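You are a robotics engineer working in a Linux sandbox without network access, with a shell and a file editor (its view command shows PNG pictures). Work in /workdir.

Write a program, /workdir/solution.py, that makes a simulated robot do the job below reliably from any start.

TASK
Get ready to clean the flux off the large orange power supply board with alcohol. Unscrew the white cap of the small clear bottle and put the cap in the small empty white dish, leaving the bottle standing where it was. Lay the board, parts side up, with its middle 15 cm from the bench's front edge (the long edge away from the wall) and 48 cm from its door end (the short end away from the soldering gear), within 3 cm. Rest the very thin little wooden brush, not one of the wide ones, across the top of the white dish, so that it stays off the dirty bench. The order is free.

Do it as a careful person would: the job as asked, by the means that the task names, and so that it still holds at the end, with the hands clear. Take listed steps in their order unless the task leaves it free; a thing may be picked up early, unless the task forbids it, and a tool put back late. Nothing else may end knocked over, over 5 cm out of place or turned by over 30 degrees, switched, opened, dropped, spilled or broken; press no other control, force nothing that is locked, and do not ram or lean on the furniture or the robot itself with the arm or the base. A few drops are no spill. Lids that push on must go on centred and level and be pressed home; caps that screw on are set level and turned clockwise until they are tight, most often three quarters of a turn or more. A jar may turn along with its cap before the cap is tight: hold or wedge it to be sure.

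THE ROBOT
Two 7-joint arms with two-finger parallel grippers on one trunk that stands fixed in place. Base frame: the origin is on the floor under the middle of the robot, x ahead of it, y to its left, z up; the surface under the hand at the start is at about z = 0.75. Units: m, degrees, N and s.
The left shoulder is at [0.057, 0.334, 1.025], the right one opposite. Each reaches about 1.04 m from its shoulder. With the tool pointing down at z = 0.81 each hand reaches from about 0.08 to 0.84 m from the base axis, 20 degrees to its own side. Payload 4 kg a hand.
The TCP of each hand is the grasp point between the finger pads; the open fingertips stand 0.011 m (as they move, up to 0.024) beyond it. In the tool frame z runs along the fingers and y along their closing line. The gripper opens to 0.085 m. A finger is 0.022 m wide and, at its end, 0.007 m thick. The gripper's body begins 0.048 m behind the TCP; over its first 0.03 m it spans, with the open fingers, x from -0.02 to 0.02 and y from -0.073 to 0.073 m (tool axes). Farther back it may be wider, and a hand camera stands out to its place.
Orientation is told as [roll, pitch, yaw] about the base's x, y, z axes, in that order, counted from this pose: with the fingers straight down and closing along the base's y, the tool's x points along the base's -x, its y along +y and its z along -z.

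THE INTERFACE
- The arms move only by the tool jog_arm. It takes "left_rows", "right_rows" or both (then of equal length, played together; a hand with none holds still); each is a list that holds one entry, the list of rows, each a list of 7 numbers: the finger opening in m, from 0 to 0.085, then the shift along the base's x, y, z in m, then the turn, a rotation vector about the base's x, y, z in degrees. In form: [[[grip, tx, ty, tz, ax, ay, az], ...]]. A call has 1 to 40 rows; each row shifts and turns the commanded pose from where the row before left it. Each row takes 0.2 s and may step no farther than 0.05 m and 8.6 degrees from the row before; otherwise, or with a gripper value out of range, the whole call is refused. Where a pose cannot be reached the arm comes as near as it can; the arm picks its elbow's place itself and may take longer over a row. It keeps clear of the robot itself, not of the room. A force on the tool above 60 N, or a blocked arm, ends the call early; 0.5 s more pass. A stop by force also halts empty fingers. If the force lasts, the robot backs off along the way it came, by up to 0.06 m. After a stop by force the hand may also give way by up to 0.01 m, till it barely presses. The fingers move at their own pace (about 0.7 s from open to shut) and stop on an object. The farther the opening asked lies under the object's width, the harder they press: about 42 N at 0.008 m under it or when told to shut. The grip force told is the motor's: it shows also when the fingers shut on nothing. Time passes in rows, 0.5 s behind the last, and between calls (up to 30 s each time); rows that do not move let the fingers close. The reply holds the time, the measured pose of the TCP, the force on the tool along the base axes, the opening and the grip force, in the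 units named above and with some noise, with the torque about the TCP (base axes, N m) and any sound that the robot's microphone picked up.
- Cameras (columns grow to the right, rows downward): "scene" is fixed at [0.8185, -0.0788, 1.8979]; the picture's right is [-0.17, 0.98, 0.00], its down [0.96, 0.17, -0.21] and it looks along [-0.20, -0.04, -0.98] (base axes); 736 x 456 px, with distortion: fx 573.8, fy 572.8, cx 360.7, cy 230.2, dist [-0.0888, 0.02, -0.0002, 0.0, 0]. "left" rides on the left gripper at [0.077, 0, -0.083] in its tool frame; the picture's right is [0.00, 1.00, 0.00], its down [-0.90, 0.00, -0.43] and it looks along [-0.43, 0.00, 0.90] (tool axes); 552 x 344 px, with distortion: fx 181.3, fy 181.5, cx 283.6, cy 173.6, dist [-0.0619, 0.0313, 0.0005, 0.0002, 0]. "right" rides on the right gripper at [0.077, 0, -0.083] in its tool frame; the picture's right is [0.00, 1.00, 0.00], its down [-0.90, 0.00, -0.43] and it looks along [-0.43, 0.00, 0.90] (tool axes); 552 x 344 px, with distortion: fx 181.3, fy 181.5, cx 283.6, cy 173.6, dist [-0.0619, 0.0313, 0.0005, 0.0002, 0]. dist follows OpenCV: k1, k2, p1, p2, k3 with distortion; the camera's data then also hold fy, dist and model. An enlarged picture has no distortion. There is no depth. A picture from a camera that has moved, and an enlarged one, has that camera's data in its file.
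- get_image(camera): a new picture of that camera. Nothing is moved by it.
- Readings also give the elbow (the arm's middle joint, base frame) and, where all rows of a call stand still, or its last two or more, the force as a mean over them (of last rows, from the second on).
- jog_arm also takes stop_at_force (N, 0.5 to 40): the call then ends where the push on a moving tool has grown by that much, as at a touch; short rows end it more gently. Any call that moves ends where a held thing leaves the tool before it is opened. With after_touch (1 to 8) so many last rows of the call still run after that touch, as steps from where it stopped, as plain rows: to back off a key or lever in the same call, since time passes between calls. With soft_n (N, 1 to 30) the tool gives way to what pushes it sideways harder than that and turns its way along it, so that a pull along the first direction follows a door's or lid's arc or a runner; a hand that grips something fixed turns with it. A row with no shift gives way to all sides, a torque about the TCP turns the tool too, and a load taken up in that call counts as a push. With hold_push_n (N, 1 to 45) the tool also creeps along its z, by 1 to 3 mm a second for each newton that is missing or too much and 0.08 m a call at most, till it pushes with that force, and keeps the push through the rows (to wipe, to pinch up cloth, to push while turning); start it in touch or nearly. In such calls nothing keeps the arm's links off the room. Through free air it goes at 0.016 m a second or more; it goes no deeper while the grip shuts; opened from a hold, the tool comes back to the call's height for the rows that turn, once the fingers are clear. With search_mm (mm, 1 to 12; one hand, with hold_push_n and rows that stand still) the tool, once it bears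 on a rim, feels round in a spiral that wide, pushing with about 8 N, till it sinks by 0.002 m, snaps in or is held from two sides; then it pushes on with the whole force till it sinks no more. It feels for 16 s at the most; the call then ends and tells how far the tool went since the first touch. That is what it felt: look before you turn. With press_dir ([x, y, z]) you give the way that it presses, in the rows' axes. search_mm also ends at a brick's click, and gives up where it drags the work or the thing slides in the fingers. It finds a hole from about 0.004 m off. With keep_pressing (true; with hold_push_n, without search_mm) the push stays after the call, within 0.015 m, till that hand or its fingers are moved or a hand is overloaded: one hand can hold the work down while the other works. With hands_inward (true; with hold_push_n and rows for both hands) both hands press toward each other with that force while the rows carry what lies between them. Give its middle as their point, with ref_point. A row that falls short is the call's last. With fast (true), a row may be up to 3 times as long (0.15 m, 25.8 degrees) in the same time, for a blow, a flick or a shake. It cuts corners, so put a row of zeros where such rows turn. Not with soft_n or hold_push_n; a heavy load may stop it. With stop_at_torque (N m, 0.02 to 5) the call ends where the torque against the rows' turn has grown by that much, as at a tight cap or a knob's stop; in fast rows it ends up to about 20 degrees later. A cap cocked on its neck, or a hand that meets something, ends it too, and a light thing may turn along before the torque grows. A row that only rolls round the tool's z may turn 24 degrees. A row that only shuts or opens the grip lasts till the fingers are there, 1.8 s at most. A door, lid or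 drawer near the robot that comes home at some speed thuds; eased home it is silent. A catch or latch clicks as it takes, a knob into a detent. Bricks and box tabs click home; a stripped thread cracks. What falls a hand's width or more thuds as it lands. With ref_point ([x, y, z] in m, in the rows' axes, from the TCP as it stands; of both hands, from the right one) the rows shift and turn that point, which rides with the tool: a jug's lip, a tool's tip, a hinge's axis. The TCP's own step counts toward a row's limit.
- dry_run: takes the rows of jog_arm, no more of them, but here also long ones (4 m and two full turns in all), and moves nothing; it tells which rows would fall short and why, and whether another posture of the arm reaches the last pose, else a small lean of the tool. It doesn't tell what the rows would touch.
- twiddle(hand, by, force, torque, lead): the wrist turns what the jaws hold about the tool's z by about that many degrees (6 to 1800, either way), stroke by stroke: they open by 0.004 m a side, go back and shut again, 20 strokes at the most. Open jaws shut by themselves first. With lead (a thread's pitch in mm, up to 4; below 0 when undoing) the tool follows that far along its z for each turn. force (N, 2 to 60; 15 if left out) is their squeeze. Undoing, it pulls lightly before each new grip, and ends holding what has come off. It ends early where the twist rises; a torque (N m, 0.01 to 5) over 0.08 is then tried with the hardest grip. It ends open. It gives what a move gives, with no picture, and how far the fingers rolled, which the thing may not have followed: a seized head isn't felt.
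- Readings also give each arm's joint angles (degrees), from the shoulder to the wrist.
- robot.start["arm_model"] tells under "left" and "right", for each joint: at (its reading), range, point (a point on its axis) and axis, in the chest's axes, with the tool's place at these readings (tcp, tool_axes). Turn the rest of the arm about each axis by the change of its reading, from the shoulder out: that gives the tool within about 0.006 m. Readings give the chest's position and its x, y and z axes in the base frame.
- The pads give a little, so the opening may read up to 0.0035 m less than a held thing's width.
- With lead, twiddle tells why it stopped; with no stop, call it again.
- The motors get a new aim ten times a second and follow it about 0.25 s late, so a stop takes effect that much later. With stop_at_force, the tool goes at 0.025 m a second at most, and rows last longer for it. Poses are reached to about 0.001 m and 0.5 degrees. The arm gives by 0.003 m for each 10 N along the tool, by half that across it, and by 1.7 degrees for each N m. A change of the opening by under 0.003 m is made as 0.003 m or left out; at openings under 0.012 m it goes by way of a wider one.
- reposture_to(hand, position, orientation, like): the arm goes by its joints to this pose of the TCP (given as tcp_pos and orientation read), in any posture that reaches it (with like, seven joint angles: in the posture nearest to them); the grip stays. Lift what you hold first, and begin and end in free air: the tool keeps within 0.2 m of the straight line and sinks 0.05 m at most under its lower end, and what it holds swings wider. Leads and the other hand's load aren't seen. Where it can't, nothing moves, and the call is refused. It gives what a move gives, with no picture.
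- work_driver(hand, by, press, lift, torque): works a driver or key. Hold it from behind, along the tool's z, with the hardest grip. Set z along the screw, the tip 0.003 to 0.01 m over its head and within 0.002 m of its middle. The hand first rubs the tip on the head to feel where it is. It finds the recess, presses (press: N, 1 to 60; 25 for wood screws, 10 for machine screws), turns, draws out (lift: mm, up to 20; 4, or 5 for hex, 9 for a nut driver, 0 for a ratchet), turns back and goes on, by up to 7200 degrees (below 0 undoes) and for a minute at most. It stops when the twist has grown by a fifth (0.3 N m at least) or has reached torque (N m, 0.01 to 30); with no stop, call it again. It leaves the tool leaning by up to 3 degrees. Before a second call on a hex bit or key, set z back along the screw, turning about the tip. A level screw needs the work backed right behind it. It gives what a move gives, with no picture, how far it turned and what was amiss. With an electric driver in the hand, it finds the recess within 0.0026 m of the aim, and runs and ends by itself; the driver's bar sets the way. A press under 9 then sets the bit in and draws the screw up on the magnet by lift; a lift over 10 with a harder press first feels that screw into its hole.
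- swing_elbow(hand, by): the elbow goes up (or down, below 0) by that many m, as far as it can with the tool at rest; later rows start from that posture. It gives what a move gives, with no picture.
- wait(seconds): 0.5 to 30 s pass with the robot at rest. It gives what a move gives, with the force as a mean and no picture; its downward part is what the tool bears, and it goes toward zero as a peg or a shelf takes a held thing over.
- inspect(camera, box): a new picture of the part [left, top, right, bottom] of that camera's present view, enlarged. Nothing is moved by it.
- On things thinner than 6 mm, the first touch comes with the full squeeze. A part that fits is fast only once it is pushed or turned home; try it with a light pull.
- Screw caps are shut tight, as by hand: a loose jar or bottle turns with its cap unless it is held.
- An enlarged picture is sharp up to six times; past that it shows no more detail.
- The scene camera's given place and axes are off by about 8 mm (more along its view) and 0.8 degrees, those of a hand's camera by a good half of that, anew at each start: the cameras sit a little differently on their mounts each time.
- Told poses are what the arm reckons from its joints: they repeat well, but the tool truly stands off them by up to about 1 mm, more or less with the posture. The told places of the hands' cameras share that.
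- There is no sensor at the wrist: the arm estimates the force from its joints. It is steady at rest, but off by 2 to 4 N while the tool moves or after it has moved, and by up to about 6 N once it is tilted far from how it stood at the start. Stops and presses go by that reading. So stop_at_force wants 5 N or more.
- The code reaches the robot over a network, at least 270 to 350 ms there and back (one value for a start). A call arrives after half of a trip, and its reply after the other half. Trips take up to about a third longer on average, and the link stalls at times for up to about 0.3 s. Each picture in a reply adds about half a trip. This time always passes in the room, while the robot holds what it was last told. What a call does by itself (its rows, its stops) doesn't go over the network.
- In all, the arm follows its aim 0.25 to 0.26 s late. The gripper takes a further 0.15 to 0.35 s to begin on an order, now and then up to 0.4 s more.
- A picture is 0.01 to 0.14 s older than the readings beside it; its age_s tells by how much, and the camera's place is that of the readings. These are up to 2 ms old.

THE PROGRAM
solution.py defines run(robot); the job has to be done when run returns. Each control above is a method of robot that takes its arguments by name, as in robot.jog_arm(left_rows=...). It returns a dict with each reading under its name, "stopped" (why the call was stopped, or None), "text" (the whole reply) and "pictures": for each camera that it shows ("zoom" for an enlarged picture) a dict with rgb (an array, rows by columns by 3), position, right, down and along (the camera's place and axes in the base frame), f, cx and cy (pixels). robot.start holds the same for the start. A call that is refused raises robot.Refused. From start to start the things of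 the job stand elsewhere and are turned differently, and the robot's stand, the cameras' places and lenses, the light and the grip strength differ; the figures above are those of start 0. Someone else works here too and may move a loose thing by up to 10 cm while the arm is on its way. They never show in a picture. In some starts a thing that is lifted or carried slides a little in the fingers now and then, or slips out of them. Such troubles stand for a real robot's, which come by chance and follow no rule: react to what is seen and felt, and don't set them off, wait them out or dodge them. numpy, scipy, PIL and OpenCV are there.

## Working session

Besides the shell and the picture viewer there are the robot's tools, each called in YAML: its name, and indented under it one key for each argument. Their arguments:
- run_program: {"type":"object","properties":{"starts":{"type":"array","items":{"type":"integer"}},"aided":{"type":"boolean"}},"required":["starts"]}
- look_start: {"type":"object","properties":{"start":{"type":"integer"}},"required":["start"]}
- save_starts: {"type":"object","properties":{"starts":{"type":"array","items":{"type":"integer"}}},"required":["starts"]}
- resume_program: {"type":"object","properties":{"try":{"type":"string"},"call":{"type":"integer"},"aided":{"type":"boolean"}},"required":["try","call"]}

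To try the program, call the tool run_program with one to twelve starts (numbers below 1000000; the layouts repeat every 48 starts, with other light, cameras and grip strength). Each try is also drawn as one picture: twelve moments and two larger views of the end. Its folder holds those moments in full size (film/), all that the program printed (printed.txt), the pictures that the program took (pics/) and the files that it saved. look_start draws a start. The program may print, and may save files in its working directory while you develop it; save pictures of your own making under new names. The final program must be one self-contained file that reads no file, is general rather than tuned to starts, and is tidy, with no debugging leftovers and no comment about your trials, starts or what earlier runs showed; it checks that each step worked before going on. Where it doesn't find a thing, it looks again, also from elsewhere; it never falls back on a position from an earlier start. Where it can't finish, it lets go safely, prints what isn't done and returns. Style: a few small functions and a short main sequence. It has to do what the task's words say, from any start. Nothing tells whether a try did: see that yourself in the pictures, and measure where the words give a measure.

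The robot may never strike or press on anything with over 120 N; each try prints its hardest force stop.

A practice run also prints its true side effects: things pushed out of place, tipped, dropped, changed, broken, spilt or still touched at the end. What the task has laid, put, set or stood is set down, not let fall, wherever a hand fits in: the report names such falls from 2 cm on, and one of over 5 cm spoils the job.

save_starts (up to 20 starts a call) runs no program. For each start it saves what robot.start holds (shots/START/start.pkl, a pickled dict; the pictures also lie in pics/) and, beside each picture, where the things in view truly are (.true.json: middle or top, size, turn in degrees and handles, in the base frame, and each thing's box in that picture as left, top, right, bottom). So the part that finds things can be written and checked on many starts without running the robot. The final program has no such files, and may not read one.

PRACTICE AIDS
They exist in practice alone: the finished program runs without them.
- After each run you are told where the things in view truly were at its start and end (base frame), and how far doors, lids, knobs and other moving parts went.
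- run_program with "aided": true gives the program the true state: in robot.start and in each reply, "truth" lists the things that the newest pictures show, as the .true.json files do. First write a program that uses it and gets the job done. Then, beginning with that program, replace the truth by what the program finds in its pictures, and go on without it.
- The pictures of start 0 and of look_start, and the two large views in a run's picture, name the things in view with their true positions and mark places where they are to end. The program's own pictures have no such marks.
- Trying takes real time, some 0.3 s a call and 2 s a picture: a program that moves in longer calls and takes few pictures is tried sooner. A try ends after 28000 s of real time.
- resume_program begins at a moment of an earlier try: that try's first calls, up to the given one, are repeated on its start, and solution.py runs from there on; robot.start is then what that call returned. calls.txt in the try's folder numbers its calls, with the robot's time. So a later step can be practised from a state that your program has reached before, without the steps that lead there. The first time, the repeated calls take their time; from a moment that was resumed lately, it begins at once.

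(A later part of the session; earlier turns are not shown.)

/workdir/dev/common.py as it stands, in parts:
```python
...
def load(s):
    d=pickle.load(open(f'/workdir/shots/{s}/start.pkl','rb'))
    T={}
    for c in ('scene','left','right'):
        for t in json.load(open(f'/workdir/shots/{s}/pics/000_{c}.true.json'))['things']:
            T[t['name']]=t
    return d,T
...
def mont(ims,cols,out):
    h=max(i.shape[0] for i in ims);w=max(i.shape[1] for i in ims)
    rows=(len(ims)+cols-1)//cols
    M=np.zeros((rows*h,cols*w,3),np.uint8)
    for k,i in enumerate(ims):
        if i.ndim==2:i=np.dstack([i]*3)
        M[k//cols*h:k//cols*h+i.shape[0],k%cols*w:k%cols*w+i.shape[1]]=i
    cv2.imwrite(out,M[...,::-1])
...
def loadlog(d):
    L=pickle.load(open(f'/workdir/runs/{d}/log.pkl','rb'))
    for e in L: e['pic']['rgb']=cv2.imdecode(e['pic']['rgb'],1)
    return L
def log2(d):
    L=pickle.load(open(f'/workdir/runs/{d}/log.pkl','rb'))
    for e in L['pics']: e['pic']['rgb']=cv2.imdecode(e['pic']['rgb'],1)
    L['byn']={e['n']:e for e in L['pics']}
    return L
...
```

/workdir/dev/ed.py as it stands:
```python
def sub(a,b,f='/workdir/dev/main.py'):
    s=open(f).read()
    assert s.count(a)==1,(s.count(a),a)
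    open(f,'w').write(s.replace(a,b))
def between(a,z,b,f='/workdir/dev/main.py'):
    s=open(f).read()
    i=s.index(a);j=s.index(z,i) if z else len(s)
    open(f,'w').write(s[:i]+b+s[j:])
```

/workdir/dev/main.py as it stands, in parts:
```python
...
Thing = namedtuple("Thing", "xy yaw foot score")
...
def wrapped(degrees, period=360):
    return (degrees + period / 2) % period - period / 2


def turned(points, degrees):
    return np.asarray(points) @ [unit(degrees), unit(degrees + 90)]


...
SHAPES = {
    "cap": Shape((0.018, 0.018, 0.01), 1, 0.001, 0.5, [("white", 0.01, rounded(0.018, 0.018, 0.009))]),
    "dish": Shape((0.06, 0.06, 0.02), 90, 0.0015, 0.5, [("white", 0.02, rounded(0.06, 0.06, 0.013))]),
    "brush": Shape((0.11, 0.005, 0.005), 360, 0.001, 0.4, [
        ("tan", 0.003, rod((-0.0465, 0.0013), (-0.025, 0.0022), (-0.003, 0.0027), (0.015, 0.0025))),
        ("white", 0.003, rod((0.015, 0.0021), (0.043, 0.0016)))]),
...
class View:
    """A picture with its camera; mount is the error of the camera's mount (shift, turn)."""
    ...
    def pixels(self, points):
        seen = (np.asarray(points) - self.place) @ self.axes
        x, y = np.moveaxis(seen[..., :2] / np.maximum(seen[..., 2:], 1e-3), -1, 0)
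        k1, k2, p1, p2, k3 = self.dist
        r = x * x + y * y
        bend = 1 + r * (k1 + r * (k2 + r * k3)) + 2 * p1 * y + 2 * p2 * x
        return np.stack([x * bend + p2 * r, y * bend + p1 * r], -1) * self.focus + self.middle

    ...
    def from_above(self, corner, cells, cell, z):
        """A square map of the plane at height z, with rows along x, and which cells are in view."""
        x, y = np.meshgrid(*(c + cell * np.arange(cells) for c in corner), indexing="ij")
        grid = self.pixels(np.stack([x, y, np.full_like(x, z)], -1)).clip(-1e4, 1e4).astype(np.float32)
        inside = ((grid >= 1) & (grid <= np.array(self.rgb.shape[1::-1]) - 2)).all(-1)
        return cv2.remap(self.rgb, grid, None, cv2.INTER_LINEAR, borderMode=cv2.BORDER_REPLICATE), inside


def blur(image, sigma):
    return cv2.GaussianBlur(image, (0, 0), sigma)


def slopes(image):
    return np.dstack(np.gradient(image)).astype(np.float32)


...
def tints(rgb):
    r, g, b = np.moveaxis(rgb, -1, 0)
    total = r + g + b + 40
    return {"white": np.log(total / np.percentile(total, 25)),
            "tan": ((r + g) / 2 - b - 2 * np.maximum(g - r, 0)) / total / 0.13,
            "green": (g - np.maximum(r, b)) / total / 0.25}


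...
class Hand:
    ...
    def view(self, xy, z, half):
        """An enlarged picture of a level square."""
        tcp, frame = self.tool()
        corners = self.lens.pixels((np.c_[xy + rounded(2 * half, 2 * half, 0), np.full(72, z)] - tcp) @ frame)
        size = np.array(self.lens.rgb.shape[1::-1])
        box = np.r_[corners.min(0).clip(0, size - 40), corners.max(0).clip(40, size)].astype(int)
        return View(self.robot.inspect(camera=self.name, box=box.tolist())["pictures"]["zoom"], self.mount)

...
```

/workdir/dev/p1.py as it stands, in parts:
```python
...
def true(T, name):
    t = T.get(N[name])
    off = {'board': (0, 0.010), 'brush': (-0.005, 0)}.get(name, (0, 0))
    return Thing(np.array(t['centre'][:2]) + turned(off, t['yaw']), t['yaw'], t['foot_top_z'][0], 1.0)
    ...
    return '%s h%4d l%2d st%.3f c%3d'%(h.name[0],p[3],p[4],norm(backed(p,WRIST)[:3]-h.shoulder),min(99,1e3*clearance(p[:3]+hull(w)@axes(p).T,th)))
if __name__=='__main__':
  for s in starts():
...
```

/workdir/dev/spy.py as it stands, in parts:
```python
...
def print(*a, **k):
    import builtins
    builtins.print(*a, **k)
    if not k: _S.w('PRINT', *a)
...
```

run_program:
  starts: [4,6,18,20,25,30]
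  aided: true

```text
start 4: the program ran to its end; ended at 343 s after 137 calls; force stops 0; side effects: none; picture: runs/008_start4/film.png
truly, at the start (base frame, m): small clear bottle middle [0.7, 0.0, 0.78], turned -90.0 degrees; cleaning dish middle [0.945, -0.036, 0.76], turned -139.0 degrees; power supply board middle [0.894, -0.171, 0.761], turned 90.0 degrees; workbench front top [0.67, -0.22, 0.75], turned -90.0 degrees; fine flux brush middle [0.794, 0.189, 0.753], turned 95.0 degrees; lid middle [0.7, 0.0, 0.808], turned -90.0 degrees
truly, at the end (base frame, m): small clear bottle middle [0.702, -0.001, 0.78], turned -91.0 degrees; cleaning dish middle [0.945, -0.036, 0.76], turned -139.0 degrees; power supply board middle [0.701, -0.18, 0.761], turned 90.0 degrees; workbench front top [0.67, -0.22, 0.75], turned -90.0 degrees; fine flux brush middle [0.942, -0.032, 0.773], turned 137.0 degrees; soldering iron middle [0.917, -0.705, 0.789], turned 0.0 degrees; solder reel middle [0.886, -0.778, 0.761], turned 0.0 degrees; iron stand middle [0.929, -0.705, 0.779], turned -90.0 degrees
truly, parts that move: narrow ribbon cable turns from -12 (shut) to 80 (open) degrees: 2 at the start, 2 to 2 on the way, 2 at the end; volume shaft turns from 0 (shut) to 270 (open) degrees: 0 at the start, 0 to 0 on the way, 0 at the end; wide ribbon cable turns from -12 (shut) to 80 (open) degrees: -0 at the start, -0 to -0 on the way, -0 at the end; tweezers leg turns from 0 (shut) to 4 (open) degrees: -0 at the start, -0 to -0 on the way, -0 at the end
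the left hand did not get where it was sent
the left hand did not get where it was sent

start 6: the program ran to its end; ended at 352 s after 130 calls; force stops 0; side effects: none; picture: runs/008_start6/film.png
truly, at the start (base frame, m): small clear bottle middle [0.6, 0.1, 0.78], turned -90.0 degrees; cleaning dish middle [0.956, 0.087, 0.76], turned -53.0 degrees; power supply board middle [0.784, -0.082, 0.761], turned 90.0 degrees; workbench front top [0.57, -0.12, 0.75], turned -90.0 degrees; fine flux brush middle [0.571, 0.188, 0.753], turned 90.0 degrees; lid middle [0.6, 0.1, 0.808], turned -90.0 degrees; player front panel middle [0.872, -0.278, 0.789], turned -5.0 degrees
truly, at the end (base frame, m): small clear bottle middle [0.601, 0.1, 0.78], turned -92.0 degrees; cleaning dish middle [0.954, 0.086, 0.76], turned -53.0 degrees; power supply board middle [0.601, -0.081, 0.761], turned 90.0 degrees; workbench front top [0.57, -0.12, 0.75], turned -90.0 degrees; fine flux brush middle [0.951, 0.09, 0.773], turned 133.0 degrees; soldering iron middle [0.817, -0.605, 0.789], turned 0.0 degrees; solder reel middle [0.786, -0.678, 0.761], turned 0.0 degrees; iron stand middle [0.829, -0.605, 0.779], turned -90.0 degrees; iron cord middle [0.79, -0.772, 0.755]; brass wool tip cleaner middle [0.89, -0.678, 0.763], turned -90.0 degrees; desoldering pump middle [0.57, -0.941, 0.759], turned -90.0 degrees
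truly, parts that move: narrow ribbon cable turns from -12 (shut) to 80 (open) degrees: 2 at the start, 2 to 2 on the way, 2 at the end; tweezers leg turns from 0 (shut) to 4 (open) degrees: -0 at the start, -0 to -0 on the way, -0 at the end; wide ribbon cable turns from -12 (shut) to 80 (open) degrees: -0 at the start, -0 to -0 on the way, -0 at the end; volume shaft turns from 0 (shut) to 270 (open) degrees: 0 at the start, 0 to 0 on the way, 0 at the end; meter dial turns from 0 (shut) to 180 (open) degrees: 90 at the start, 90 to 90 on the way, 90 at the end

start 18: the program ran to its end; ended at 340 s after 129 calls; force stops 0; side effects: none; picture: runs/008_start18/film.png
truly, at the start (base frame, m): small clear bottle middle [0.65, 0.0, 0.78], turned -90.0 degrees; cleaning dish middle [0.907, 0.121, 0.76], turned -4.0 degrees; power supply board middle [0.84, -0.074, 0.761], turned 90.0 degrees; workbench front top [0.62, -0.22, 0.75], turned -90.0 degrees; fine flux brush middle [0.727, -0.028, 0.753], turned 45.0 degrees; lid middle [0.65, 0.0, 0.808], turned -90.0 degrees
truly, at the end (base frame, m): small clear bottle middle [0.65, 0.0, 0.78], turned -90.0 degrees; cleaning dish middle [0.907, 0.121, 0.76], turned -4.0 degrees; power supply board middle [0.651, -0.18, 0.761], turned 90.0 degrees; workbench front top [0.62, -0.22, 0.75], turned -90.0 degrees; fine flux brush middle [0.912, 0.121, 0.773], turned 8.0 degrees; soldering iron middle [0.867, -0.705, 0.789], turned 0.0 degrees; solder reel middle [0.836, -0.778, 0.761], turned 0.0 degrees; iron stand middle [0.879, -0.705, 0.779], turned -90.0 degrees; player top cover middle [0.937, -0.47, 0.765], turned -95.0 degrees; large cross screwdriver middle [0.874, -0.424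, 0.795], turned -178.0 degrees
truly, parts that move: narrow ribbon cable turns from -12 (shut) to 80 (open) degrees: 2 at the start, 2 to 2 on the way, 2 at the end; wide ribbon cable turns from -12 (shut) to 80 (open) degrees: -0 at the start, -0 to -0 on the way, -0 at the end; volume shaft turns from 0 (shut) to 270 (open) degrees: 0 at the start, 0 to 0 on the way, 0 at the end; tweezers leg turns from 0 (shut) to 4 (open) degrees: -0 at the start, -0 to -0 on the way, -0 at the end; meter dial turns from 0 (shut) to 180 (open) degrees: 90 at the start, 90 to 90 on the way, 90 at the end; front ribbon cable turns from -12 (shut) to 80 (open) degrees: -0 at the start, -0 to -0 on the way, -0 at the end

start 20: the program ran to its end; ended at 341 s after 129 calls; force stops 0; side effects: none; picture: runs/008_start20/film.png
truly, at the start (base frame, m): small clear bottle middle [0.7, 0.05, 0.78], turned -90.0 degrees; cleaning dish middle [0.634, 0.04, 0.76], turned -78.0 degrees; power supply board middle [0.89, -0.006, 0.761], turned 90.0 degrees; workbench front top [0.67, -0.17, 0.75], turned -90.0 degrees; fine flux brush middle [0.607, 0.129, 0.753], turned 113.0 degrees; lid middle [0.7, 0.05, 0.808], turned -90.0 degrees
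truly, at the end (base frame, m): small clear bottle middle [0.7, 0.05, 0.78], turned -90.0 degrees; cleaning dish middle [0.634, 0.04, 0.76], turned -78.0 degrees; power supply board middle [0.701, -0.131, 0.761], turned 90.0 degrees; workbench front top [0.67, -0.17, 0.75], turned -90.0 degrees; fine flux brush middle [0.633, 0.046, 0.773], turned 102.0 degrees; soldering iron middle [0.917, -0.655, 0.789], turned 0.0 degrees; solder reel middle [0.886, -0.728, 0.761], turned 0.0 degrees; iron stand middle [0.929, -0.655, 0.779], turned -90.0 degrees
truly, parts that move: narrow ribbon cable turns from -12 (shut) to 80 (open) degrees: 2 at the start, 2 to 2 on the way, 2 at the end; wide ribbon cable turns from -12 (shut) to 80 (open) degrees: -0 at the start, -0 to -0 on the way, -0 at the end; volume shaft turns from 0 (shut) to 270 (open) degrees: 0 at the start, 0 to 0 on the way, 0 at the end; tweezers leg turns from 0 (shut) to 4 (open) degrees: -0 at the start, -0 to -0 on the way, -0 at the end; meter dial turns from 0 (shut) to 180 (open) degrees: 90 at the start, 90 to 90 on the way, 90 at the end

start 25: the program ran to its end; ended at 343 s after 129 calls; force stops 0; side effects: none; picture: runs/008_start25/film.png
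truly, at the start (base frame, m): small clear bottle middle [0.65, 0.1, 0.78], turned -90.0 degrees; cleaning dish middle [0.668, 0.366, 0.76], turned 76.0 degrees; power supply board middle [0.909, 0.047, 0.761], turned 90.0 degrees; workbench front top [0.62, -0.12, 0.75], turned -90.0 degrees; fine flux brush middle [0.604, 0.071, 0.753], turned -106.0 degrees; lid middle [0.65, 0.1, 0.808], turned -90.0 degrees
truly, at the end (base frame, m): small clear bottle middle [0.65, 0.1, 0.78], turned -90.0 degrees; cleaning dish middle [0.668, 0.366, 0.76], turned 76.0 degrees; power supply board middle [0.65, -0.08, 0.761], turned 90.0 degrees; workbench front top [0.62, -0.12, 0.75], turned -90.0 degrees; fine flux brush middle [0.663, 0.367, 0.773], turned 166.0 degrees; soldering iron middle [0.867, -0.605, 0.789], turned 0.0 degrees; solder reel middle [0.836, -0.678, 0.761], turned 0.0 degrees; iron stand middle [0.879, -0.605, 0.779], turned -90.0 degrees; lid middle [0.669, 0.366, 0.759], turned 88.0 degrees; iron cord middle [0.84, -0.772, 0.755]; brass wool tip cleaner middle [0.94, -0.678, 0.763], turned -90.0 degrees; desoldering pump middle [0.62, -0.941, 0.759], turned -90.0 degrees
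truly, parts that move: narrow ribbon cable turns from -12 (shut) to 80 (open) degrees: 2 at the start, 2 to 2 on the way, 2 at the end; tweezers leg turns from 0 (shut) to 4 (open) degrees: -0 at the start, -0 to -0 on the way, -0 at the end; wide ribbon cable turns from -12 (shut) to 80 (open) degrees: -0 at the start, -0 to -0 on the way, -0 at the end; meter dial turns from 0 (shut) to 180 (open) degrees: 90 at the start, 90 to 90 on the way, 90 at the end

start 30: the program ran to its end; ended at 376 s after 150 calls; force stops 0; side effects: none; picture: runs/008_start30/film.png
truly, at the start (base frame, m): small clear bottle middle [0.6, 0.0, 0.78], turned -90.0 degrees; cleaning dish middle [0.614, 0.1, 0.76], turned -151.0 degrees; power supply board middle [0.814, -0.078, 0.761], turned 90.0 degrees; workbench front top [0.57, -0.22, 0.75], turned -90.0 degrees; fine flux brush middle [0.554, -0.01, 0.753], turned 92.0 degrees; lid middle [0.6, 0.0, 0.808], turned -90.0 degrees
truly, at the end (base frame, m): small clear bottle middle [0.601, -0.001, 0.78], turned -90.0 degrees; cleaning dish middle [0.614, 0.1, 0.76], turned -151.0 degrees; power supply board middle [0.602, -0.179, 0.761], turned 90.0 degrees; workbench front top [0.57, -0.22, 0.75], turned -90.0 degrees; fine flux brush middle [0.611, 0.104, 0.773], turned 118.0 degrees; soldering iron middle [0.818, -0.705, 0.789], turned 0.0 degrees; iron stand middle [0.829, -0.705, 0.779], turned -90.0 degrees; solder reel middle [0.786, -0.778, 0.761], turned 0.0 degrees; player top cover middle [0.887, -0.47, 0.765], turned -95.0 degrees; large cross screwdriver middle [0.824, -0.424, 0.795], turned -178.0 degrees; white vape middle [0.935, -0.502, 0.791], turned -76.0 degrees;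 brass wool tip cleaner middle [0.89, -0.778, 0.763], turned -90.0 degrees; iron cord middle [0.79, -0.872, 0.755]; player front panel middle [0.872, -0.378, 0.789], turned -5.0 degrees
truly, parts that move: narrow ribbon cable turns from -12 (shut) to 80 (open) degrees: 2 at the start, 2 to 2 on the way, 2 at the end; volume shaft turns from 0 (shut) to 270 (open) degrees: 0 at the start, 0 to 0 on the way, 0 at the end; wide ribbon cable turns from -12 (shut) to 80 (open) degrees: -0 at the start, -0 to -0 on the way, -0 at the end; disc tray slides from 0 (shut) to 90 (open) mm: 0 at the start, 0 to 0 on the way, 0 at the end; tweezers leg turns from 0 (shut) to 4 (open) degrees: -0 at the start, -0 to -0 on the way, -0 at the end
the brush has moved
```

```bash
cd /workdir; for s in 4 6 18 20 25 30; do echo == $s; grep -B1 -E ">>|REFUSED|PRINT" runs/008_start$s/log.txt | grep -v -E "^--|strokes|come off" | cut -c1-170; done; echo; sed -n '/^40 /,/^66 /p' runs/008_start4/log.txt | cut -c1-140
```

```text
== 4
40 jog_ r t114 [0.7056, 0.0082, 0.7725] h60.0 l70.9 r-0.1 q -27 94 -67 91 38 -6 55 F 0 -2 0 g0.0288/35 n2 
41 reposture_to left REFUSED it found no way there; nothing moved {'hand': 'left', 'position': [0.7, 0.0, 0.929], 'orientation': [0.0, 0.0, -175.0], 'like': [27.276763383
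42 jog_ l t120 [0.6979, 0.0169, 0.9079] h5.6 l1.6 r-0.2 q 26 72 -14 2 15 103 -32 F -0 1 2 g0.0851/0 n22 
    >> left hand out of reach, approached as far as the arm can: row 22 (row 22: joint 4 at its end (1 is at the shoulder); short by 0.018 m and 2.0 degrees)
PRINT the left hand did not get where it was sent
64 jog_ r t175 [0.7071, 0.008, 0.7727] h59.9 l71.0 r0.0 q -27 95 -68 91 32 -6 62 F 1 -2 0 g0.0288/35 n2 
65 reposture_to left REFUSED it found no way there; nothing moved {'hand': 'left', 'position': [0.701, -0.001, 0.929], 'orientation': [0.0, 0.0, -175.0], 'like': [27.3109
66 jog_ l t181 [0.6985, 0.0169, 0.9089] h5.5 l1.7 r-0.2 q 26 72 -12 2 12 104 -31 F -1 2 3 g0.0851/0 n22 
    >> left hand out of reach, approached as far as the arm can: row 22 (row 22: joint 4 at its end (1 is at the shoulder); short by 0.019 m and 2.0 degrees)
PRINT the left hand did not get where it was sent
121 jog_ r t308 [0.6908, -0.1686, 0.7662] h-0.2 l24.8 r0.0 q 28 48 16 91 -14 17 -7 F 0 -0 3 g0.0308/40 n11 sf
    >> stopped in row 11 (right hand): the force on the tool changed by as much as was asked; the commanded pose now lies on the row's line, as far along as the tool got
== 6
46 twid l t154 [0.5994, 0.0999, 0.8132] h164.7 l-0.1 r0.1 q 42 52 39 73 -33 65 -165 F -0 1 0 g0.0180/28  
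    >> fingers rolled: -330.0
74 repo r t223 [0.6497, -0.6194, 1.05] h-24.8 l49.8 r0.1 q -16 18 13 102 -34 11 34 F -1 1 0 g0.0853/0  
75 reposture_to left REFUSED it found no way there; nothing moved {'hand': 'left', 'position': [0.571, 0.28086087062764153, 0.902], 'orientation': [1.2722218725854067e-14
114 jog_ r t314 [0.5892, -0.0686, 0.7643] h-0.0 l10.1 r0.0 q 31 47 5 86 1 37 -30 F -1 -1 -0 g0.0307/28 n11 sf
    >> stopped in row 11 (right hand): the force on the tool changed by as much as was asked; the commanded pose now lies on the row's line, as far along as the tool got
== 18
46 twid l t152 [0.6495, -0.0006, 0.8132] h135.1 l-0.1 r0.0 q 36 62 23 43 -21 77 -155 F -2 -2 -3 g0.0180/40  
    >> fingers rolled: -310.0
113 jog_ r t302 [0.6414, -0.1682, 0.7652] h-0.1 l20.1 r0.0 q 19 44 1 96 15 20 -32 F -0 -2 2 g0.0308/38 n11 sf
    >> stopped in row 11 (right hand): the force on the tool changed by as much as was asked; the commanded pose now lies on the row's line, as far along as the tool got
== 20
46 twid l t153 [0.7001, 0.0496, 0.8129] h145.1 l-0.3 r0.0 q 29 67 24 32 -22 82 -161 F 1 -1 -1 g0.0180/35  
    >> fingers rolled: -320.0
== 25
46 twid l t151 [0.6501, 0.1001, 0.8139] h159.8 l-0.1 r0.2 q 35 57 35 59 -31 71 -163 F 1 1 -3 g0.0176/40  
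    >> fingers rolled: -350.0
== 30
46 twid l t148 [0.6011, 0.0002, 0.8123] h145.1 l0.1 r0.0 q 44 57 32 58 -28 71 -160 F -0 -1 0 g0.0180/24  
    >> fingers rolled: -320.0
77 jog_ r t222 [0.5509, -0.033, 0.7878] h80.1 l40.1 r0.2 q -20 60 -51 102 16 17 58 F -5 3 -0 g0.0175/0 n4 
PRINT the brush has moved

40 jog_ r t114 [0.7056, 0.0082, 0.7725] h60.0 l70.9 r-0.1 q -27 94 -67 91 38 -6 55 F 0 -2 0 g0.0288/35 n2 
41 reposture_to left REFUSED it found no way there; nothing moved {'hand': 'left', 'position': [0.7, 0.0, 0.929], 'orientation': [0.0, 0.0, 
42 jog_ l t120 [0.6979, 0.0169, 0.9079] h5.6 l1.6 r-0.2 q 26 72 -14 2 15 103 -32 F -0 1 2 g0.0851/0 n22 
    >> left hand out of reach, approached as far as the arm can: row 22 (row 22: joint 4 at its end (1 is at the shoulder); short by 0.018 m
PRINT the left hand did not get where it was sent
43 jog_ r t122 [0.7056, 0.0082, 0.7725] h60.0 l70.9 r-0.1 q -27 94 -67 91 38 -6 55 F 1 -2 1 g0.0384/0 n2 
44 jog_ r t124 [0.6844, -0.0288, 0.7872] h60.0 l70.9 r-0.1 q -33 92 -66 97 38 -6 55 F 1 -1 1 g0.0384/0 n5 
45 jog_ r t125 [0.684, -0.0283, 0.8901] h60.0 l70.8 r-0.1 q -33 78 -69 100 31 -4 49 F 2 -1 -0 g0.0384/0 n4 
46 jog_ r t127 [0.6843, -0.0282, 0.89] h60.0 l70.9 r-0.1 q -33 78 -69 100 31 -4 49 F 1 -1 -0 g0.0851/0 n2 
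47 repo l t133 [0.6496, 0.6194, 1.0493] h24.8 l49.9 r-0.2 q -39 19 -15 102 19 10 -16 F -1 -1 0 g0.0851/0  
48 repo r t138 [0.6501, -0.6202, 1.0504] h-25.1 l49.9 r0.1 q -17 18 12 102 -32 11 31 F 2 -1 1 g0.0851/0  
49 repo l t142 [0.5398, 0.2401, 1.0457] h-0.0 l12.0 r-0.1 q 15 15 5 85 1 67 -11 F 1 2 0 g0.0851/0  
51 repo l t145 [0.7155, 0.2399, 1.0152] h0.0 l29.8 r0.0 q 15 27 8 79 1 43 -9 F -2 0 0 g0.0851/0  
53 repo l t148 [0.6498, 0.6203, 1.0498] h25.0 l50.1 r0.1 q -37 19 -14 102 19 9 -16 F 0 -0 0 g0.0851/0  
54 repo r t153 [0.54, -0.0999, 1.0457] h-0.1 l12.0 r0.0 q 21 22 -12 75 11 72 -34 F 0 0 -0 g0.0851/0  
56 repo r t156 [0.7159, -0.0998, 1.0147] h0.1 l29.7 r0.0 q 16 35 -16 68 28 53 -40 F 1 -1 1 g0.0851/0  
58 repo r t161 [0.6498, -0.6198, 1.0501] h-25.0 l50.0 r0.3 q -18 18 12 102 -32 11 32 F 2 1 1 g0.0851/0  
59 repo r t166 [0.6592, -0.0735, 0.89] h59.7 l70.9 r-0.1 q -41 79 -71 106 25 -3 58 F 2 -3 1 g0.0851/0  
61 jog_ r t168 [0.6879, -0.0245, 0.7856] h60.0 l71.0 r0.0 q -32 93 -67 96 32 -5 62 F 1 -1 1 g0.0504/0 n4 
63 jog_ r t173 [0.7071, 0.0083, 0.7725] h60.0 l70.9 r0.0 q -27 95 -68 91 32 -6 62 F 1 -2 1 g0.0504/0 n14 sf
64 jog_ r t175 [0.7071, 0.008, 0.7727] h59.9 l71.0 r0.0 q -27 95 -68 91 32 -6 62 F 1 -2 0 g0.0288/35 n2 
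65 reposture_to left REFUSED it found no way there; nothing moved {'hand': 'left', 'position': [0.701, -0.001, 0.929], 'orientation': [0.0, 
66 jog_ l t181 [0.6985, 0.0169, 0.9089] h5.5 l1.7 r-0.2 q 26 72 -12 2 12 104 -31 F -1 2 3 g0.0851/0 n22 
```

```bash
cd /workdir/dev && cat > tr.py <<'EOF'
import sys
from common import *
N = {'cap': 'lid', 'dish': 'cleaning dish', 'brush': 'fine flux brush', 'board': 'power supply board', 'bottle': 'small clear bottle'}
for d in sys.argv[1:]:
    L=pickle.load(open(f'/workdir/runs/{d}/log.pkl','rb'));print('==',d)
    for k,n in N.items():
        last=None;out=[]
        for e in L['pics']:
            t=e['T'].get(n)
            if t and (last is None or np.abs(np.subtract(t['centre'],last['centre'])).max()>.0025 or abs(t['tilt']-last['tilt'])>3):
                out.append('%d:%s y%d t%d'%(e['n'],' '.join('%d'%(1e3*c) for c in t['centre']),t['yaw'],t['tilt']));last=t
        if len(out)>1:print(' ',k,' | '.join(out))
EOF
python tr.py 008_start{6,18,20,25,30}; python - <<'EOF'
from common import *
for s in (6,18,20,30): print([(f['n'],f['name']) for f in log2(f'008_start{s}')['finds'] if f['reach']<.2])
EOF
sed -n '/^49 /,/^62 /p;/^75 /,/^93 /p' ../runs/008_start6/log.txt | cut -c1-130
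```

```text
== 008_start6
  cap 4:600 100 808 y-90 t0 | 55:942 102 796 y36 t61 | 62:944 96 759 y65 t180
  brush 4:571 188 753 y90 t0 | 85:934 108 787 y133 t0 | 92:951 90 773 y133 t0
  board 4:784 -82 761 y90 t0 | 122:601 -81 761 y90 t0
== 008_start18
  cap 4:650 0 808 y-90 t0 | 55:885 123 794 y81 t35 | 62:917 120 759 y79 t0
  brush 4:727 -28 753 y45 t0 | 84:887 118 787 y8 t1 | 91:912 121 773 y8 t0
  board 4:840 -74 761 y90 t0 | 121:651 -180 761 y90 t0
== 008_start20
  cap 4:700 50 808 y-90 t0 | 55:611 36 788 y97 t0 | 62:636 41 759 y97 t0
  brush 4:607 129 753 y113 t0 | 84:628 70 787 y102 t0 | 91:633 46 773 y102 t0
  board 4:890 -6 761 y90 t0 | 121:701 -131 761 y90 t0
== 008_start25
  cap 4:650 100 808 y-90 t0 | 55:644 372 786 y87 t0 | 62:669 366 759 y88 t0
  brush 4:604 71 753 y-106 t0 | 84:639 373 786 y166 t0 | 91:663 367 773 y166 t0
  board 4:909 47 761 y90 t0 | 121:650 -80 761 y90 t0
== 008_start30
  cap 4:600 0 808 y-90 t0 | 55:602 122 789 y21 t0 | 62:615 100 759 y20 t0
  brush 4:554 -10 753 y92 t0 | 78:517 -75 753 y92 t0 | 105:598 126 788 y118 t0 | 112:611 104 773 y118 t0
  board 4:814 -78 761 y90 t0 | 142:602 -179 761 y90 t0
[(36, 'cap'), (38, 'cap'), (42, 'cap'), (44, 'cap'), (55, 'dish'), (62, 'dish'), (77, 'brush'), (79, 'brush'), (85, 'dish'), (92, 'brush'), (106, 'board'), (108, 'board')]
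[(36, 'cap'), (38, 'cap'), (42, 'cap'), (44, 'cap'), (55, 'dish'), (62, 'dish'), (76, 'brush'), (78, 'brush'), (84, 'dish'), (91, 'brush'), (105, 'board'), (107, 'board')]
[(36, 'cap'), (38, 'cap'), (42, 'cap'), (44, 'cap'), (55, 'dish'), (62, 'dish'), (76, 'brush'), (78, 'brush'), (84, 'dish'), (91, 'brush'), (105, 'board'), (107, 'board')]
[(36, 'cap'), (38, 'cap'), (42, 'cap'), (44, 'cap'), (55, 'dish'), (62, 'dish'), (76, 'brush'), (78, 'brush'), (79, 'brush'), (97, 'brush'), (99, 'brush'), (105, 'dish'), (112, 'brush'), (126, 'board'), (128, 'board')]
49 jog_ r t160 [0.5891, 0.0688, 0.7886] h69.9 l71.0 r0.0 q -21 84 -55 104 53 -19 33 F -1 -0 -2 g0.0484/0 n5 
50 jog_ r t162 [0.5885, 0.0688, 0.8912] h69.9 l70.9 r0.1 q -22 72 -61 108 47 -14 28 F -2 0 0 g0.0484/0 n4 
51 jog_ r t164 [0.5886, 0.069, 0.8911] h69.9 l71.0 r0.0 q -22 72 -62 108 47 -14 28 F -1 0 -0 g0.0853/0 n2 
52 repo r t169 [0.6498, -0.6199, 1.0499] h-24.9 l49.9 r0.2 q -18 18 12 102 -33 11 32 F -3 2 -2 g0.0853/0  
53 jog_ l t176 [0.7721, 0.2589, 0.7947] h59.0 l29.8 r0.2 q 30 65 32 51 0 59 -76 F -1 2 0 g0.0180/17 n16 
54 jog_ l t180 [0.945, 0.0989, 0.7935] h-46.7 l60.0 r-0.2 q -13 97 -92 39 60 33 42 F 1 1 1 g0.0177/17 n16 
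56 jog_ l t182 [0.9617, 0.0803, 0.7942] h-46.9 l60.0 r0.1 q -8 97 -95 30 58 35 47 F 1 1 0 g0.0177/17 n1 
57 jog_ l t186 [0.9615, 0.0805, 0.7642] h-46.8 l60.0 r0.1 q -7 100 -96 28 57 34 51 F 1 -1 0 g0.0177/17 n11 sf
58 jog_ l t187 [0.9615, 0.0806, 0.7645] h-46.9 l60.0 r0.2 q -7 100 -96 28 57 34 51 F 1 -0 0 g0.0239/0 n2 
59 jog_ l t189 [0.9351, 0.1086, 0.7869] h-46.9 l60.0 r0.2 q -16 97 -89 43 59 30 41 F 2 2 1 g0.0239/0 n5 
60 jog_ l t191 [0.9347, 0.1087, 0.8888] h-46.9 l59.8 r0.2 q -17 88 -89 44 59 36 34 F -0 1 -0 g0.0239/0 n4 
61 jog_ l t193 [0.9349, 0.1087, 0.8894] h-46.9 l60.0 r0.2 q -17 88 -89 44 59 36 34 F 0 1 1 g0.0849/0 n2 
63 repo l t198 [0.6496, 0.62, 1.0502] h25.0 l49.8 r0.1 q -39 19 -17 101 25 10 -21 F -0 1 -1 g0.0849/0  
64 repo r t199 [0.6499, -0.6198, 1.0496] h-24.9 l49.9 r0.2 q -18 18 12 102 -33 11 32 F -1 1 -4 g0.0853/0  
65 repo l t203 [0.5397, 0.2399, 1.0464] h-0.1 l12.1 r0.1 q 16 15 6 85 0 67 -11 F -0 -0 -2 g0.0849/0  
67 repo l t206 [0.7156, 0.24, 1.015] h0.3 l30.0 r0.1 q 14 27 7 79 2 43 -10 F -1 1 -0 g0.0849/0  
69 repo l t210 [0.6496, 0.6201, 1.0506] h24.9 l50.0 r-0.1 q -39 19 -15 101 21 10 -17 F -0 2 -2 g0.0849/0  
70 repo r t215 [0.5396, -0.0996, 1.0453] h0.2 l11.9 r0.1 q 19 23 -14 75 12 72 -35 F -1 1 -1 g0.0853/0  
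72 repo r t218 [0.7159, -0.1003, 1.0151] h0.1 l30.1 r0.1 q 16 35 -16 68 29 52 -40 F -0 1 0 g0.0853/0  
74 repo r t223 [0.6497, -0.6194, 1.05] h-24.8 l49.8 r0.1 q -16 18 13 102 -34 11 34 F -1 1 0 g0.0853/0  
75 reposture_to left REFUSED it found no way there; nothing moved {'hand': 'left', 'position': [0.571, 0.28086087062764153, 0.902]
75 reposture_to left REFUSED it found no way there; nothing moved {'hand': 'left', 'position': [0.571, 0.28086087062764153, 0.902]
76 jog_ l t230 [0.5707, 0.2604, 0.8902] h-89.8 l60.4 r0.0 q -56 87 -88 81 28 67 77 F 0 1 2 g0.0849/0 n17 
76 jog_ l t230 [0.5707, 0.2604, 0.8902] h-89.8 l60.4 r0.0 q -56 87 -88 81 28 67 77 F 0 1 2 g0.0849/0 n17 
78 jog_ l t233 [0.5708, 0.2078, 0.7796] h-90.0 l60.1 r0.0 q -52 96 -82 84 35 57 80 F 1 -0 2 g0.0177/0 n5 
78 jog_ l t233 [0.5708, 0.2078, 0.7796] h-90.0 l60.1 r0.0 q -52 96 -82 84 35 57 80 F 1 -0 2 g0.0177/0 n5 
80 jog_ l t237 [0.5711, 0.1734, 0.76] h-90.0 l60.1 r0.0 q -49 97 -80 85 37 52 79 F 0 -1 1 g0.0177/0 n14 sf
80 jog_ l t237 [0.5711, 0.1734, 0.76] h-90.0 l60.1 r0.0 q -49 97 -80 85 37 52 79 F 0 -1 1 g0.0177/0 n14 sf
81 jog_ l t239 [0.5712, 0.1733, 0.76] h-90.0 l60.1 r0.0 q -49 97 -80 85 37 52 79 F 0 -1 1 g0.0053/26 n2 
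81 jog_ l t239 [0.5712, 0.1733, 0.76] h-90.0 l60.1 r0.0 q -49 97 -80 85 37 52 79 F 0 -1 1 g0.0053/26 n2 
82 jog_ l t242 [0.5708, 0.1735, 0.7953] h-89.9 l60.1 r0.1 q -49 94 -82 87 36 53 76 F 1 -2 2 g0.0053/25 n2 
82 jog_ l t242 [0.5708, 0.1735, 0.7953] h-89.9 l60.1 r0.1 q -49 94 -82 87 36 53 76 F 1 -2 2 g0.0053/25 n2 
83 jog_ l t244 [0.637, 0.2155, 0.795] h-68.6 l59.9 r-0.2 q -54 90 -77 93 38 32 63 F 2 -1 1 g0.0053/26 n4 
83 jog_ l t244 [0.637, 0.2155, 0.795] h-68.6 l59.9 r-0.2 q -54 90 -77 93 38 32 63 F 2 -1 1 g0.0053/26 n4 
84 jog_ l t248 [0.9448, 0.0973, 0.795] h-47.2 l60.0 r-0.0 q -13 92 -75 38 34 28 52 F 1 0 1 g0.0053/26 n17 
84 jog_ l t248 [0.9448, 0.0973, 0.795] h-47.2 l60.0 r-0.0 q -13 92 -75 38 34 28 52 F 1 0 1 g0.0053/26 n17 
86 jog_ l t250 [0.9615, 0.0787, 0.7948] h-47.2 l60.2 r-0.1 q -8 93 -77 29 33 32 55 F 1 1 0 g0.0053/26 n1 
86 jog_ l t250 [0.9615, 0.0787, 0.7948] h-47.2 l60.2 r-0.1 q -8 93 -77 29 33 32 55 F 1 1 0 g0.0053/26 n1 
87 jog_ l t252 [0.9615, 0.0791, 0.7803] h-47.1 l60.2 r-0.1 q -8 94 -77 28 33 31 57 F 1 1 2 g0.0053/26 n6 sf
87 jog_ l t252 [0.9615, 0.0791, 0.7803] h-47.1 l60.2 r-0.1 q -8 94 -77 28 33 31 57 F 1 1 2 g0.0053/26 n6 sf
88 jog_ l t254 [0.9614, 0.0791, 0.7801] h-47.1 l60.2 r-0.0 q -8 94 -77 28 33 31 57 F 0 1 1 g0.0127/0 n2 
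88 jog_ l t254 [0.9614, 0.0791, 0.7801] h-47.1 l60.2 r-0.0 q -8 94 -77 28 33 31 57 F 0 1 1 g0.0127/0 n2 
89 jog_ l t256 [0.9344, 0.1077, 0.8028] h-47.1 l60.2 r0.0 q -16 90 -73 43 34 26 51 F 0 0 0 g0.0127/0 n5 
89 jog_ l t256 [0.9344, 0.1077, 0.8028] h-47.1 l60.2 r0.0 q -16 90 -73 43 34 26 51 F 0 0 0 g0.0127/0 n5 
90 jog_ l t257 [0.9347, 0.1077, 0.8904] h-47.1 l60.0 r-0.1 q -16 82 -72 44 34 31 45 F 0 0 -2 g0.0127/0 n3 
90 jog_ l t257 [0.9347, 0.1077, 0.8904] h-47.1 l60.0 r-0.1 q -16 82 -72 44 34 31 45 F 0 0 -2 g0.0127/0 n3 
91 jog_ l t260 [0.935, 0.1077, 0.891] h-47.2 l60.2 r-0.1 q -16 82 -73 44 34 31 45 F 0 -0 -1 g0.0853/0 n2 
91 jog_ l t260 [0.935, 0.1077, 0.891] h-47.2 l60.2 r-0.1 q -16 82 -73 44 34 31 45 F 0 -0 -1 g0.0853/0 n2 
93 repo l t265 [0.6502, 0.6196, 1.0503] h25.0 l50.0 r-0.3 q -37 19 -13 102 18 9 -15 F 0 1 -2 g0.0853/0  
93 repo l t265 [0.6502, 0.6196, 1.0503] h25.0 l50.0 r-0.3 q -37 19 -13 102 18 9 -15 F 0 1 -2 g0.0853/0  
94 repo r t266 [0.6498, -0.6198, 1.0496] h-24.8 l49.8 r0.1 q -16 18 13 102 -34 11 34 F -1 0 -3 g0.0853/0  
95 repo l t270 [0.5399, 0.2391, 1.0453] h0.2 l12.2 r-0.1 q 16 15 6 85 0 67 -11 F -1 1 -0 g0.0853/0  
97 repo l t273 [0.7159, 0.2401, 1.0149] h0.2 l29.9 r-0.2 q 15 27 8 79 0 43 -9 F -1 2 -0 g0.0853/0  
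99 repo l t277 [0.6493, 0.6202, 1.0493] h24.8 l49.9 r-0.1 q -39 19 -15 102 21 10 -17 F -1 2 -3 g0.0853/0  
100 repo r t281 [0.5399, -0.1003, 1.0459] h0.1 l12.3 r0.0 q 21 22 -12 75 11 72 -34 F 0 -0 -2 g0.0853/0  
102 repo r t284 [0.7156, -0.1007, 1.0154] h0.0 l29.8 r0.0 q 16 35 -16 68 28 53 -40 F -1 -0 -1 g0.0853/0  
104 repo r t290 [0.6501, -0.6197, 1.0501] h-25.1 l50.1 r0.2 q -17 18 12 102 -33 10 32 F -0 2 -1 g0.0853/0  
105 repo r t295 [0.7547, -0.0703, 0.8902] h0.0 l9.9 r0.0 q 22 62 3 27 0 81 -21 F -0 0 0 g0.0853/0  
107 jog_ r t297 [0.7654, -0.0712, 0.8023] h-0.0 l10.0 r0.0 q 22 67 3 33 0 70 -21 F -2 -0 -2 g0.0403/0 n3 
109 jog_ r t302 [0.7722, -0.0707, 0.763] h-0.0 l10.0 r0.0 q 22 70 3 32 0 67 -21 F -1 -0 -0 g0.0403/0 n14 sf
110 jog_ r t303 [0.7723, -0.0706, 0.7643] h-0.0 l10.1 r0.0 q 22 70 3 32 0 67 -21 F -2 -1 1 g0.0307/27 n2 
111 jog_ r t307 [0.7723, -0.0704, 0.7932] h-0.0 l10.0 r0.0 q 22 69 3 30 0 71 -21 F 2 -1 -4 g0.0307/28 n2 
112 jog_ r t308 [0.7603, -0.0695, 0.7933] h-0.0 l10.1 r0.0 q 23 66 3 36 0 67 -21 F -2 -0 -3 g0.0307/27 n1 
113 jog_ r t311 [0.5889, -0.0693, 0.7933] h-0.0 l10.2 r0.0 q 31 44 5 85 1 41 -29 F -2 0 -3 g0.0307/28 n9 
114 jog_ r t314 [0.5892, -0.0686, 0.7643] h-0.0 l10.1 r0.0 q 31 47 5 86 1 37 -30 F -1 -1 -0 g0.0307/28 n11 sf
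    >> stopped in row 11 (right hand): the force on the tool changed by as much as was asked; the commanded pose now lies on the r
115 jog_ r t316 [0.5888, -0.0688, 0.7642] h-0.0 l10.1 r0.0 q 31 47 5 86 1 37 -30 F -1 -0 1 g0.0412/0 n2 
116 jog_ r t318 [0.5801, -0.0689, 0.809] h-0.0 l10.1 r0.0 q 32 42 5 86 1 42 -30 F -2 -1 -1 g0.0412/0 n5 
117 jog_ r t320 [0.5804, -0.0689, 0.8901] h-0.1 l10.1 r0.1 q 32 36 5 80 2 53 -29 F -1 2 -1 g0.0412/0 n3 
118 jog_ r t322 [0.5805, -0.0688, 0.8903] h-0.0 l10.1 r0.0 q 32 36 5 80 2 54 -29 F -1 2 -1 g0.0853/0 n2 
119 repo l t323 [0.6499, 0.62, 1.0501] h24.8 l49.9 r-0.1 q -39 19 -15 101 21 10 -17 F -2 3 -1 g0.0853/0  
120 repo r t327 [0.6503, -0.6204, 1.0498] h-25.0 l50.2 r0.3 q -17 18 13 102 -36 11 35 F -0 1 -1 g0.0853/0  
121 repo l t331 [0.5396, 0.2396, 1.0464] h-0.0 l12.3 r0.0 q 15 15 4 85 1 67 -11 F -2 2 -1 g0.0853/0  
123 repo l t334 [0.7157, 0.2393, 1.0148] h0.1 l29.7 r0.0 q 15 28 8 79 1 43 -9 F -0 2 -2 g0.0853/0  
125 repo l t338 [0.6494, 0.6202, 1.0505] h25.0 l49.8 r0.1 q -37 19 -14 101 18 10 -15 F -2 2 -0 g0.0853/0  
126 repo r t343 [0.5394, -0.1, 1.0456] h0.2 l11.9 r0.0 q 20 23 -13 75 12 72 -34 F -1 -0 -1 g0.0853/0  
128 repo r t346 [0.7164, -0.0999, 1.0155] h0.0 l30.1 r-0.1 q 16 35 -16 68 29 53 -40 F -2 1 -1 g0.0853/0  
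130 repo r t351 [0.6498, -0.62, 1.05] h-25.0 l50.0 r0.1 q -16 18 13 102 -34 11 33 F -1 2 -1 g0.0853/0  
```

```bash
cd /workdir/dev && python - <<'EOF'
from ed import *
between('def tints(rgb):','# ---------------------------------------------------------------- the hands','''def tinted(rgb, tint):
    """How strongly each cell shows a tint: about 0 on the bench and 1 or more on a thing of that tint."""
    r, g, b = np.moveaxis(rgb, -1, 0)
    total = r + g + b + 40
    if tint == "white":
        return np.log(total / np.percentile(total, 25))
    if tint == "tan":
        return ((r + g) / 2 - b - 2 * np.maximum(g - r, 0)) / total / 0.13
    return (g - np.maximum(r, b)) / total / 0.25


def stencil(outline, cell, half):
    corners = np.int32(16 * (4 * (outline[:, ::-1] / cell + half) + 1.5))
    mask = cv2.fillPoly(np.zeros((8 * half + 4,) * 2, np.float32), [corners], 1, shift=4)
    return cv2.resize(mask, None, fx=0.25, fy=0.25, interpolation=cv2.INTER_AREA)


def slide(image, kernel):
    return cv2.matchTemplate(image.astype(np.float32), kernel, cv2.TM_CCORR) / norm(np.atleast_3d(kernel), axis=-1).sum()


def best_fit(view, shape, foot, centre, reach, cell, yaws):
    """The place and turn at which a shape's outlines and tint agree best with the view."""
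    half = int(max(norm(outline, axis=1).max() for *_, outline in shape.parts) / cell) + 8
    corner, layers = centre - reach, []
    for tint, height, _ in shape.parts:
        rgb, inside = view.from_above(corner - half * cell, 2 * (round(reach / cell) + half) + 1, cell, foot + height)
        layer = tinted(blur(rgb, 1), tint)
        edges = slopes(layer) * inside[..., None]
        layers.append((layer, edges / (norm(edges, axis=-1, keepdims=True) + 0.03)))
    best = Thing(centre, 0, foot, 0)
    full = 0 #DEV
    for yaw in yaws:
        masks = [stencil(turned(outline, yaw), cell, half) for *_, outline in shape.parts]
        ring = cv2.dilate(masks[0], np.ones((13, 13))) - cv2.dilate(masks[0], np.ones((5, 5)))
        contrast = slide(layers[0][0], masks[0] / masks[0].sum() - ring / ring.sum()) * 2
        score = np.mean([slide(edges, slopes(mask)) for (_, edges), mask in zip(layers, masks)], 0)
        score *= np.sqrt((2 * contrast).clip(0, 1))
        full = np.maximum(full, score) #DEV
        at = np.unravel_index(score.argmax(), score.shape)
        if score[at] > best.score:
            best = Thing(corner + cell * np.array(at), yaw, foot, float(score[at]))
    best_fit.full = corner, cell, full #DEV
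    return best


def find(view, name, foot, centre, reach):
    shape = SHAPES[name]
    rough = best_fit(view, shape, foot, centre, reach, shape.cell, range(0, shape.symmetry, 5))
    find.full = best_fit.full #DEV
    fine = best_fit(view, shape, foot, rough.xy, 0.004, shape.cell / 3, rough.yaw + np.arange(-3, 4))
    return fine._replace(score=rough.score)


def bench_corner(views):
    return None


''')
EOF
cat > ev.py <<'EOF'
import sys,time,glob
from common import *
from main import *
from p1 import true,N
cv2.setNumThreads(1)
names=sys.argv[1].split(',');runs=[os.path.basename(p) for a in sys.argv[2:] for p in sorted(glob.glob('/workdir/runs/'+a))]
def one(d):
    L=log2(d);out=[];nsurvey={}
    for f in L['finds']:
        if f['name'] not in names: continue
        e=L['byn'][f['n']];v=View(e['pic'],f['mount']);n=f['name'];sv=f['reach']>.2
        if sv:
            nsurvey[n]=nsurvey.get(n,0)+1
            if nsurvey[n]>4: continue
        t=true(e['T'],n) if N[n] in e['T'] else None
        t0=time.process_time()
        g=find(v,n,f['foot'],f['centre'],max(f['reach'],.06));dt=time.process_time()-t0
        co,cell,full=find.full
        X,Y=np.meshgrid(co[0]+cell*np.arange(full.shape[0]),co[1]+cell*np.arange(full.shape[1]),indexing='ij')
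        near=np.hypot(X-t.xy[0],Y-t.xy[1])<(.06 if n=='brush' else .025) if t else X<-9
        vis=False
        if t and near.any():
            uv=v.pixels([*t.xy,f['foot']+.01]);H,W=v.rgb.shape[:2];vis=30<uv[0]<W-30 and 30<uv[1]<H-30 and abs(t.xy-f['centre']).max()<max(f['reach'],.06)
        fa=np.where(near,0,full);at=np.unravel_index(fa.argmax(),fa.shape)
        out.append(dict(key=(n,'survey' if sv else 'close',e['cam'],round(f['foot'],3)),d=d,n=f['n'],vis=vis,true=full[near].max() if vis else np.nan,false=fa.max(),fxy=(X[at],Y[at]),
            err=np.r_[turned(g.xy-t.xy,-t.yaw if n=='brush' else 0)*1e3,wrapped(g.yaw-t.yaw,SHAPES[n].symmetry)] if vis else None,dt=dt,
            crops=[v.from_above(np.array(c)-.07,140,.001,f['foot']+SHAPES[n].parts[0][1])[0].astype(np.uint8) for c in ((X[at],Y[at]),t.xy if t else (0,0))]))
    return out
if __name__=='__main__':
    from multiprocessing import Pool
    R=sum(Pool(2).map(one,runs,1),[]);ims=[]
    for k in sorted({r['key'] for r in R}):
        r=[x for x in R if x['key']==k];v=[x for x in r if x['vis']];ok=[x for x in v if x['true']>x['false']]
        if not ok: continue
        E=np.array([x['err'] for x in ok])
        print(*k,len(v),'true',np.round(np.percentile([x['true'] for x in v],[0,20,50]),2),'false',np.round(np.percentile([x['false'] for x in r],[50,100]),2),'bad',[(x['d'][9:],x['n']) for x in v if x['true']<=x['false']][:5],'mean',np.round(E.mean(0),1),'max',np.round(abs(E).max(0),1),'t %.1f'%np.mean([x['dt'] for x in r]))
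    for n in names:
        r=[x for x in R if x['key'][0]==n]
        def lab(x,i,k):
            im=np.ascontiguousarray(x['crops'][i]);cv2.putText(im,'%s:%d %.2f'%(x['d'][9:],x['n'],x[k]),(2,12),0,.45,(255,0,0) if k=='false' else (0,255,0),1);return im
        ims+=[lab(x,0,'false') for x in sorted(r,key=lambda x:-x['false'])[:5]]+[lab(x,1,'true') for x in sorted([x for x in r if x['vis']],key=lambda x:x['true'])[:5]]
    mont(ims,10,'m0.png')
EOF
time python ev.py cap,dish,brush,board 007_start1 '008*'
```

```text
board close left 0.75 6 true [0.69 0.74 0.75] false [0.49 0.53] bad [] mean [ 1.  -0.3  0. ] max [2.  0.7 0. ] t 0.9
board close right 0.75 8 true [0.75 0.75 0.77] false [0.5  0.53] bad [] mean [ 1.3 -0.3  0.1] max [2.7 1.3 1. ] t 0.9
board survey left 0.75 3 true [0.69 0.7  0.71] false [0.27 0.55] bad [] mean [1.4 1.2 1. ] max [3.3 1.7 3. ] t 2.7
board survey right 0.75 8 true [0.65 0.72 0.75] false [0.5  0.57] bad [] mean [ 0.3 -0.6  1. ] max [1.3 2.3 3. ] t 2.7
brush close left 0.75 12 true [0.67 0.71 0.74] false [0.22 0.29] bad [] mean [ -0.4   0.3 -29.8] max [  6.    1.5 180. ] t 1.3
brush close left 0.77 6 true [0.62 0.66 0.72] false [0.25 0.4 ] bad [] mean [ 0.9 -0.1  0.3] max [1.9 1.  1. ] t 1.3
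brush close right 0.75 4 true [0.24 0.51 0.77] false [0.28 0.35] bad [('30', 79)] mean [ 1.2 -0.8  0.3] max [3.1 1.6 1. ] t 1.6
brush close right 0.77 1 true [0.59 0.59 0.59] false [0.23 0.23] bad [] mean [14.1 -0.3  0. ] max [14.1  0.3  0. ] t 1.4
brush survey left 0.75 6 true [0.51 0.62 0.65] false [0.47 0.59] bad [] mean [-1.2  0.   1.3] max [  5.3   2.2 178. ] t 13.4
brush survey right 0.75 6 true [0.6  0.73 0.74] false [0.58 0.67] bad [] mean [ 2.  -0.8  0.3] max [  4.8   1.7 180. ] t 13.0
cap close left 0.803 12 true [0.71 0.77 0.8 ] false [0.54 0.56] bad [] mean [-0.7 -0.7  0. ] max [2.  2.3 0. ] t 0.0
cap close right 0.803 16 true [0.83 0.86 0.87] false [0.37 0.47] bad [] mean [ 0.3 -0.7  0. ] max [2. 2. 0.] t 0.0
cap survey left 0.803 8 true [0.77 0.8  0.84] false [0.61 0.68] bad [] mean [-0.3 -1.2  0. ] max [1.7 2.7 0. ] t 0.2
cap survey right 0.803 10 true [0.39 0.46 0.79] false [0.58 0.67] bad [('1', 33), ('6', 31)] mean [-0.8 -0.6  0. ] max [1.7 1.3 0. ] t 0.2
dish close left 0.75 18 true [0.48 0.54 0.76] false [0.28 0.48] bad [] mean [1.8 0.9 0.3] max [21.5 10.  12. ] t 0.1
dish close right 0.75 1 true [0.73 0.73 0.73] false [0.38 0.38] bad [] mean [ 0.5 -0.5  1. ] max [0.5 0.5 1. ] t 0.2
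dish survey left 0.75 6 true [0.74 0.8  0.83] false [0.42 0.49] bad [] mean [-1.3 -0.8  0.3] max [3.5 1.5 1. ] t 0.7
dish survey right 0.75 6 true [0.46 0.52 0.7 ] false [0.35 0.57] bad [] mean [-1.2 -1.2  0.2] max [2.5 1.5 1. ] t 0.8
real	5m2.490s
user	8m42.606s
sys	0m2.190s
```

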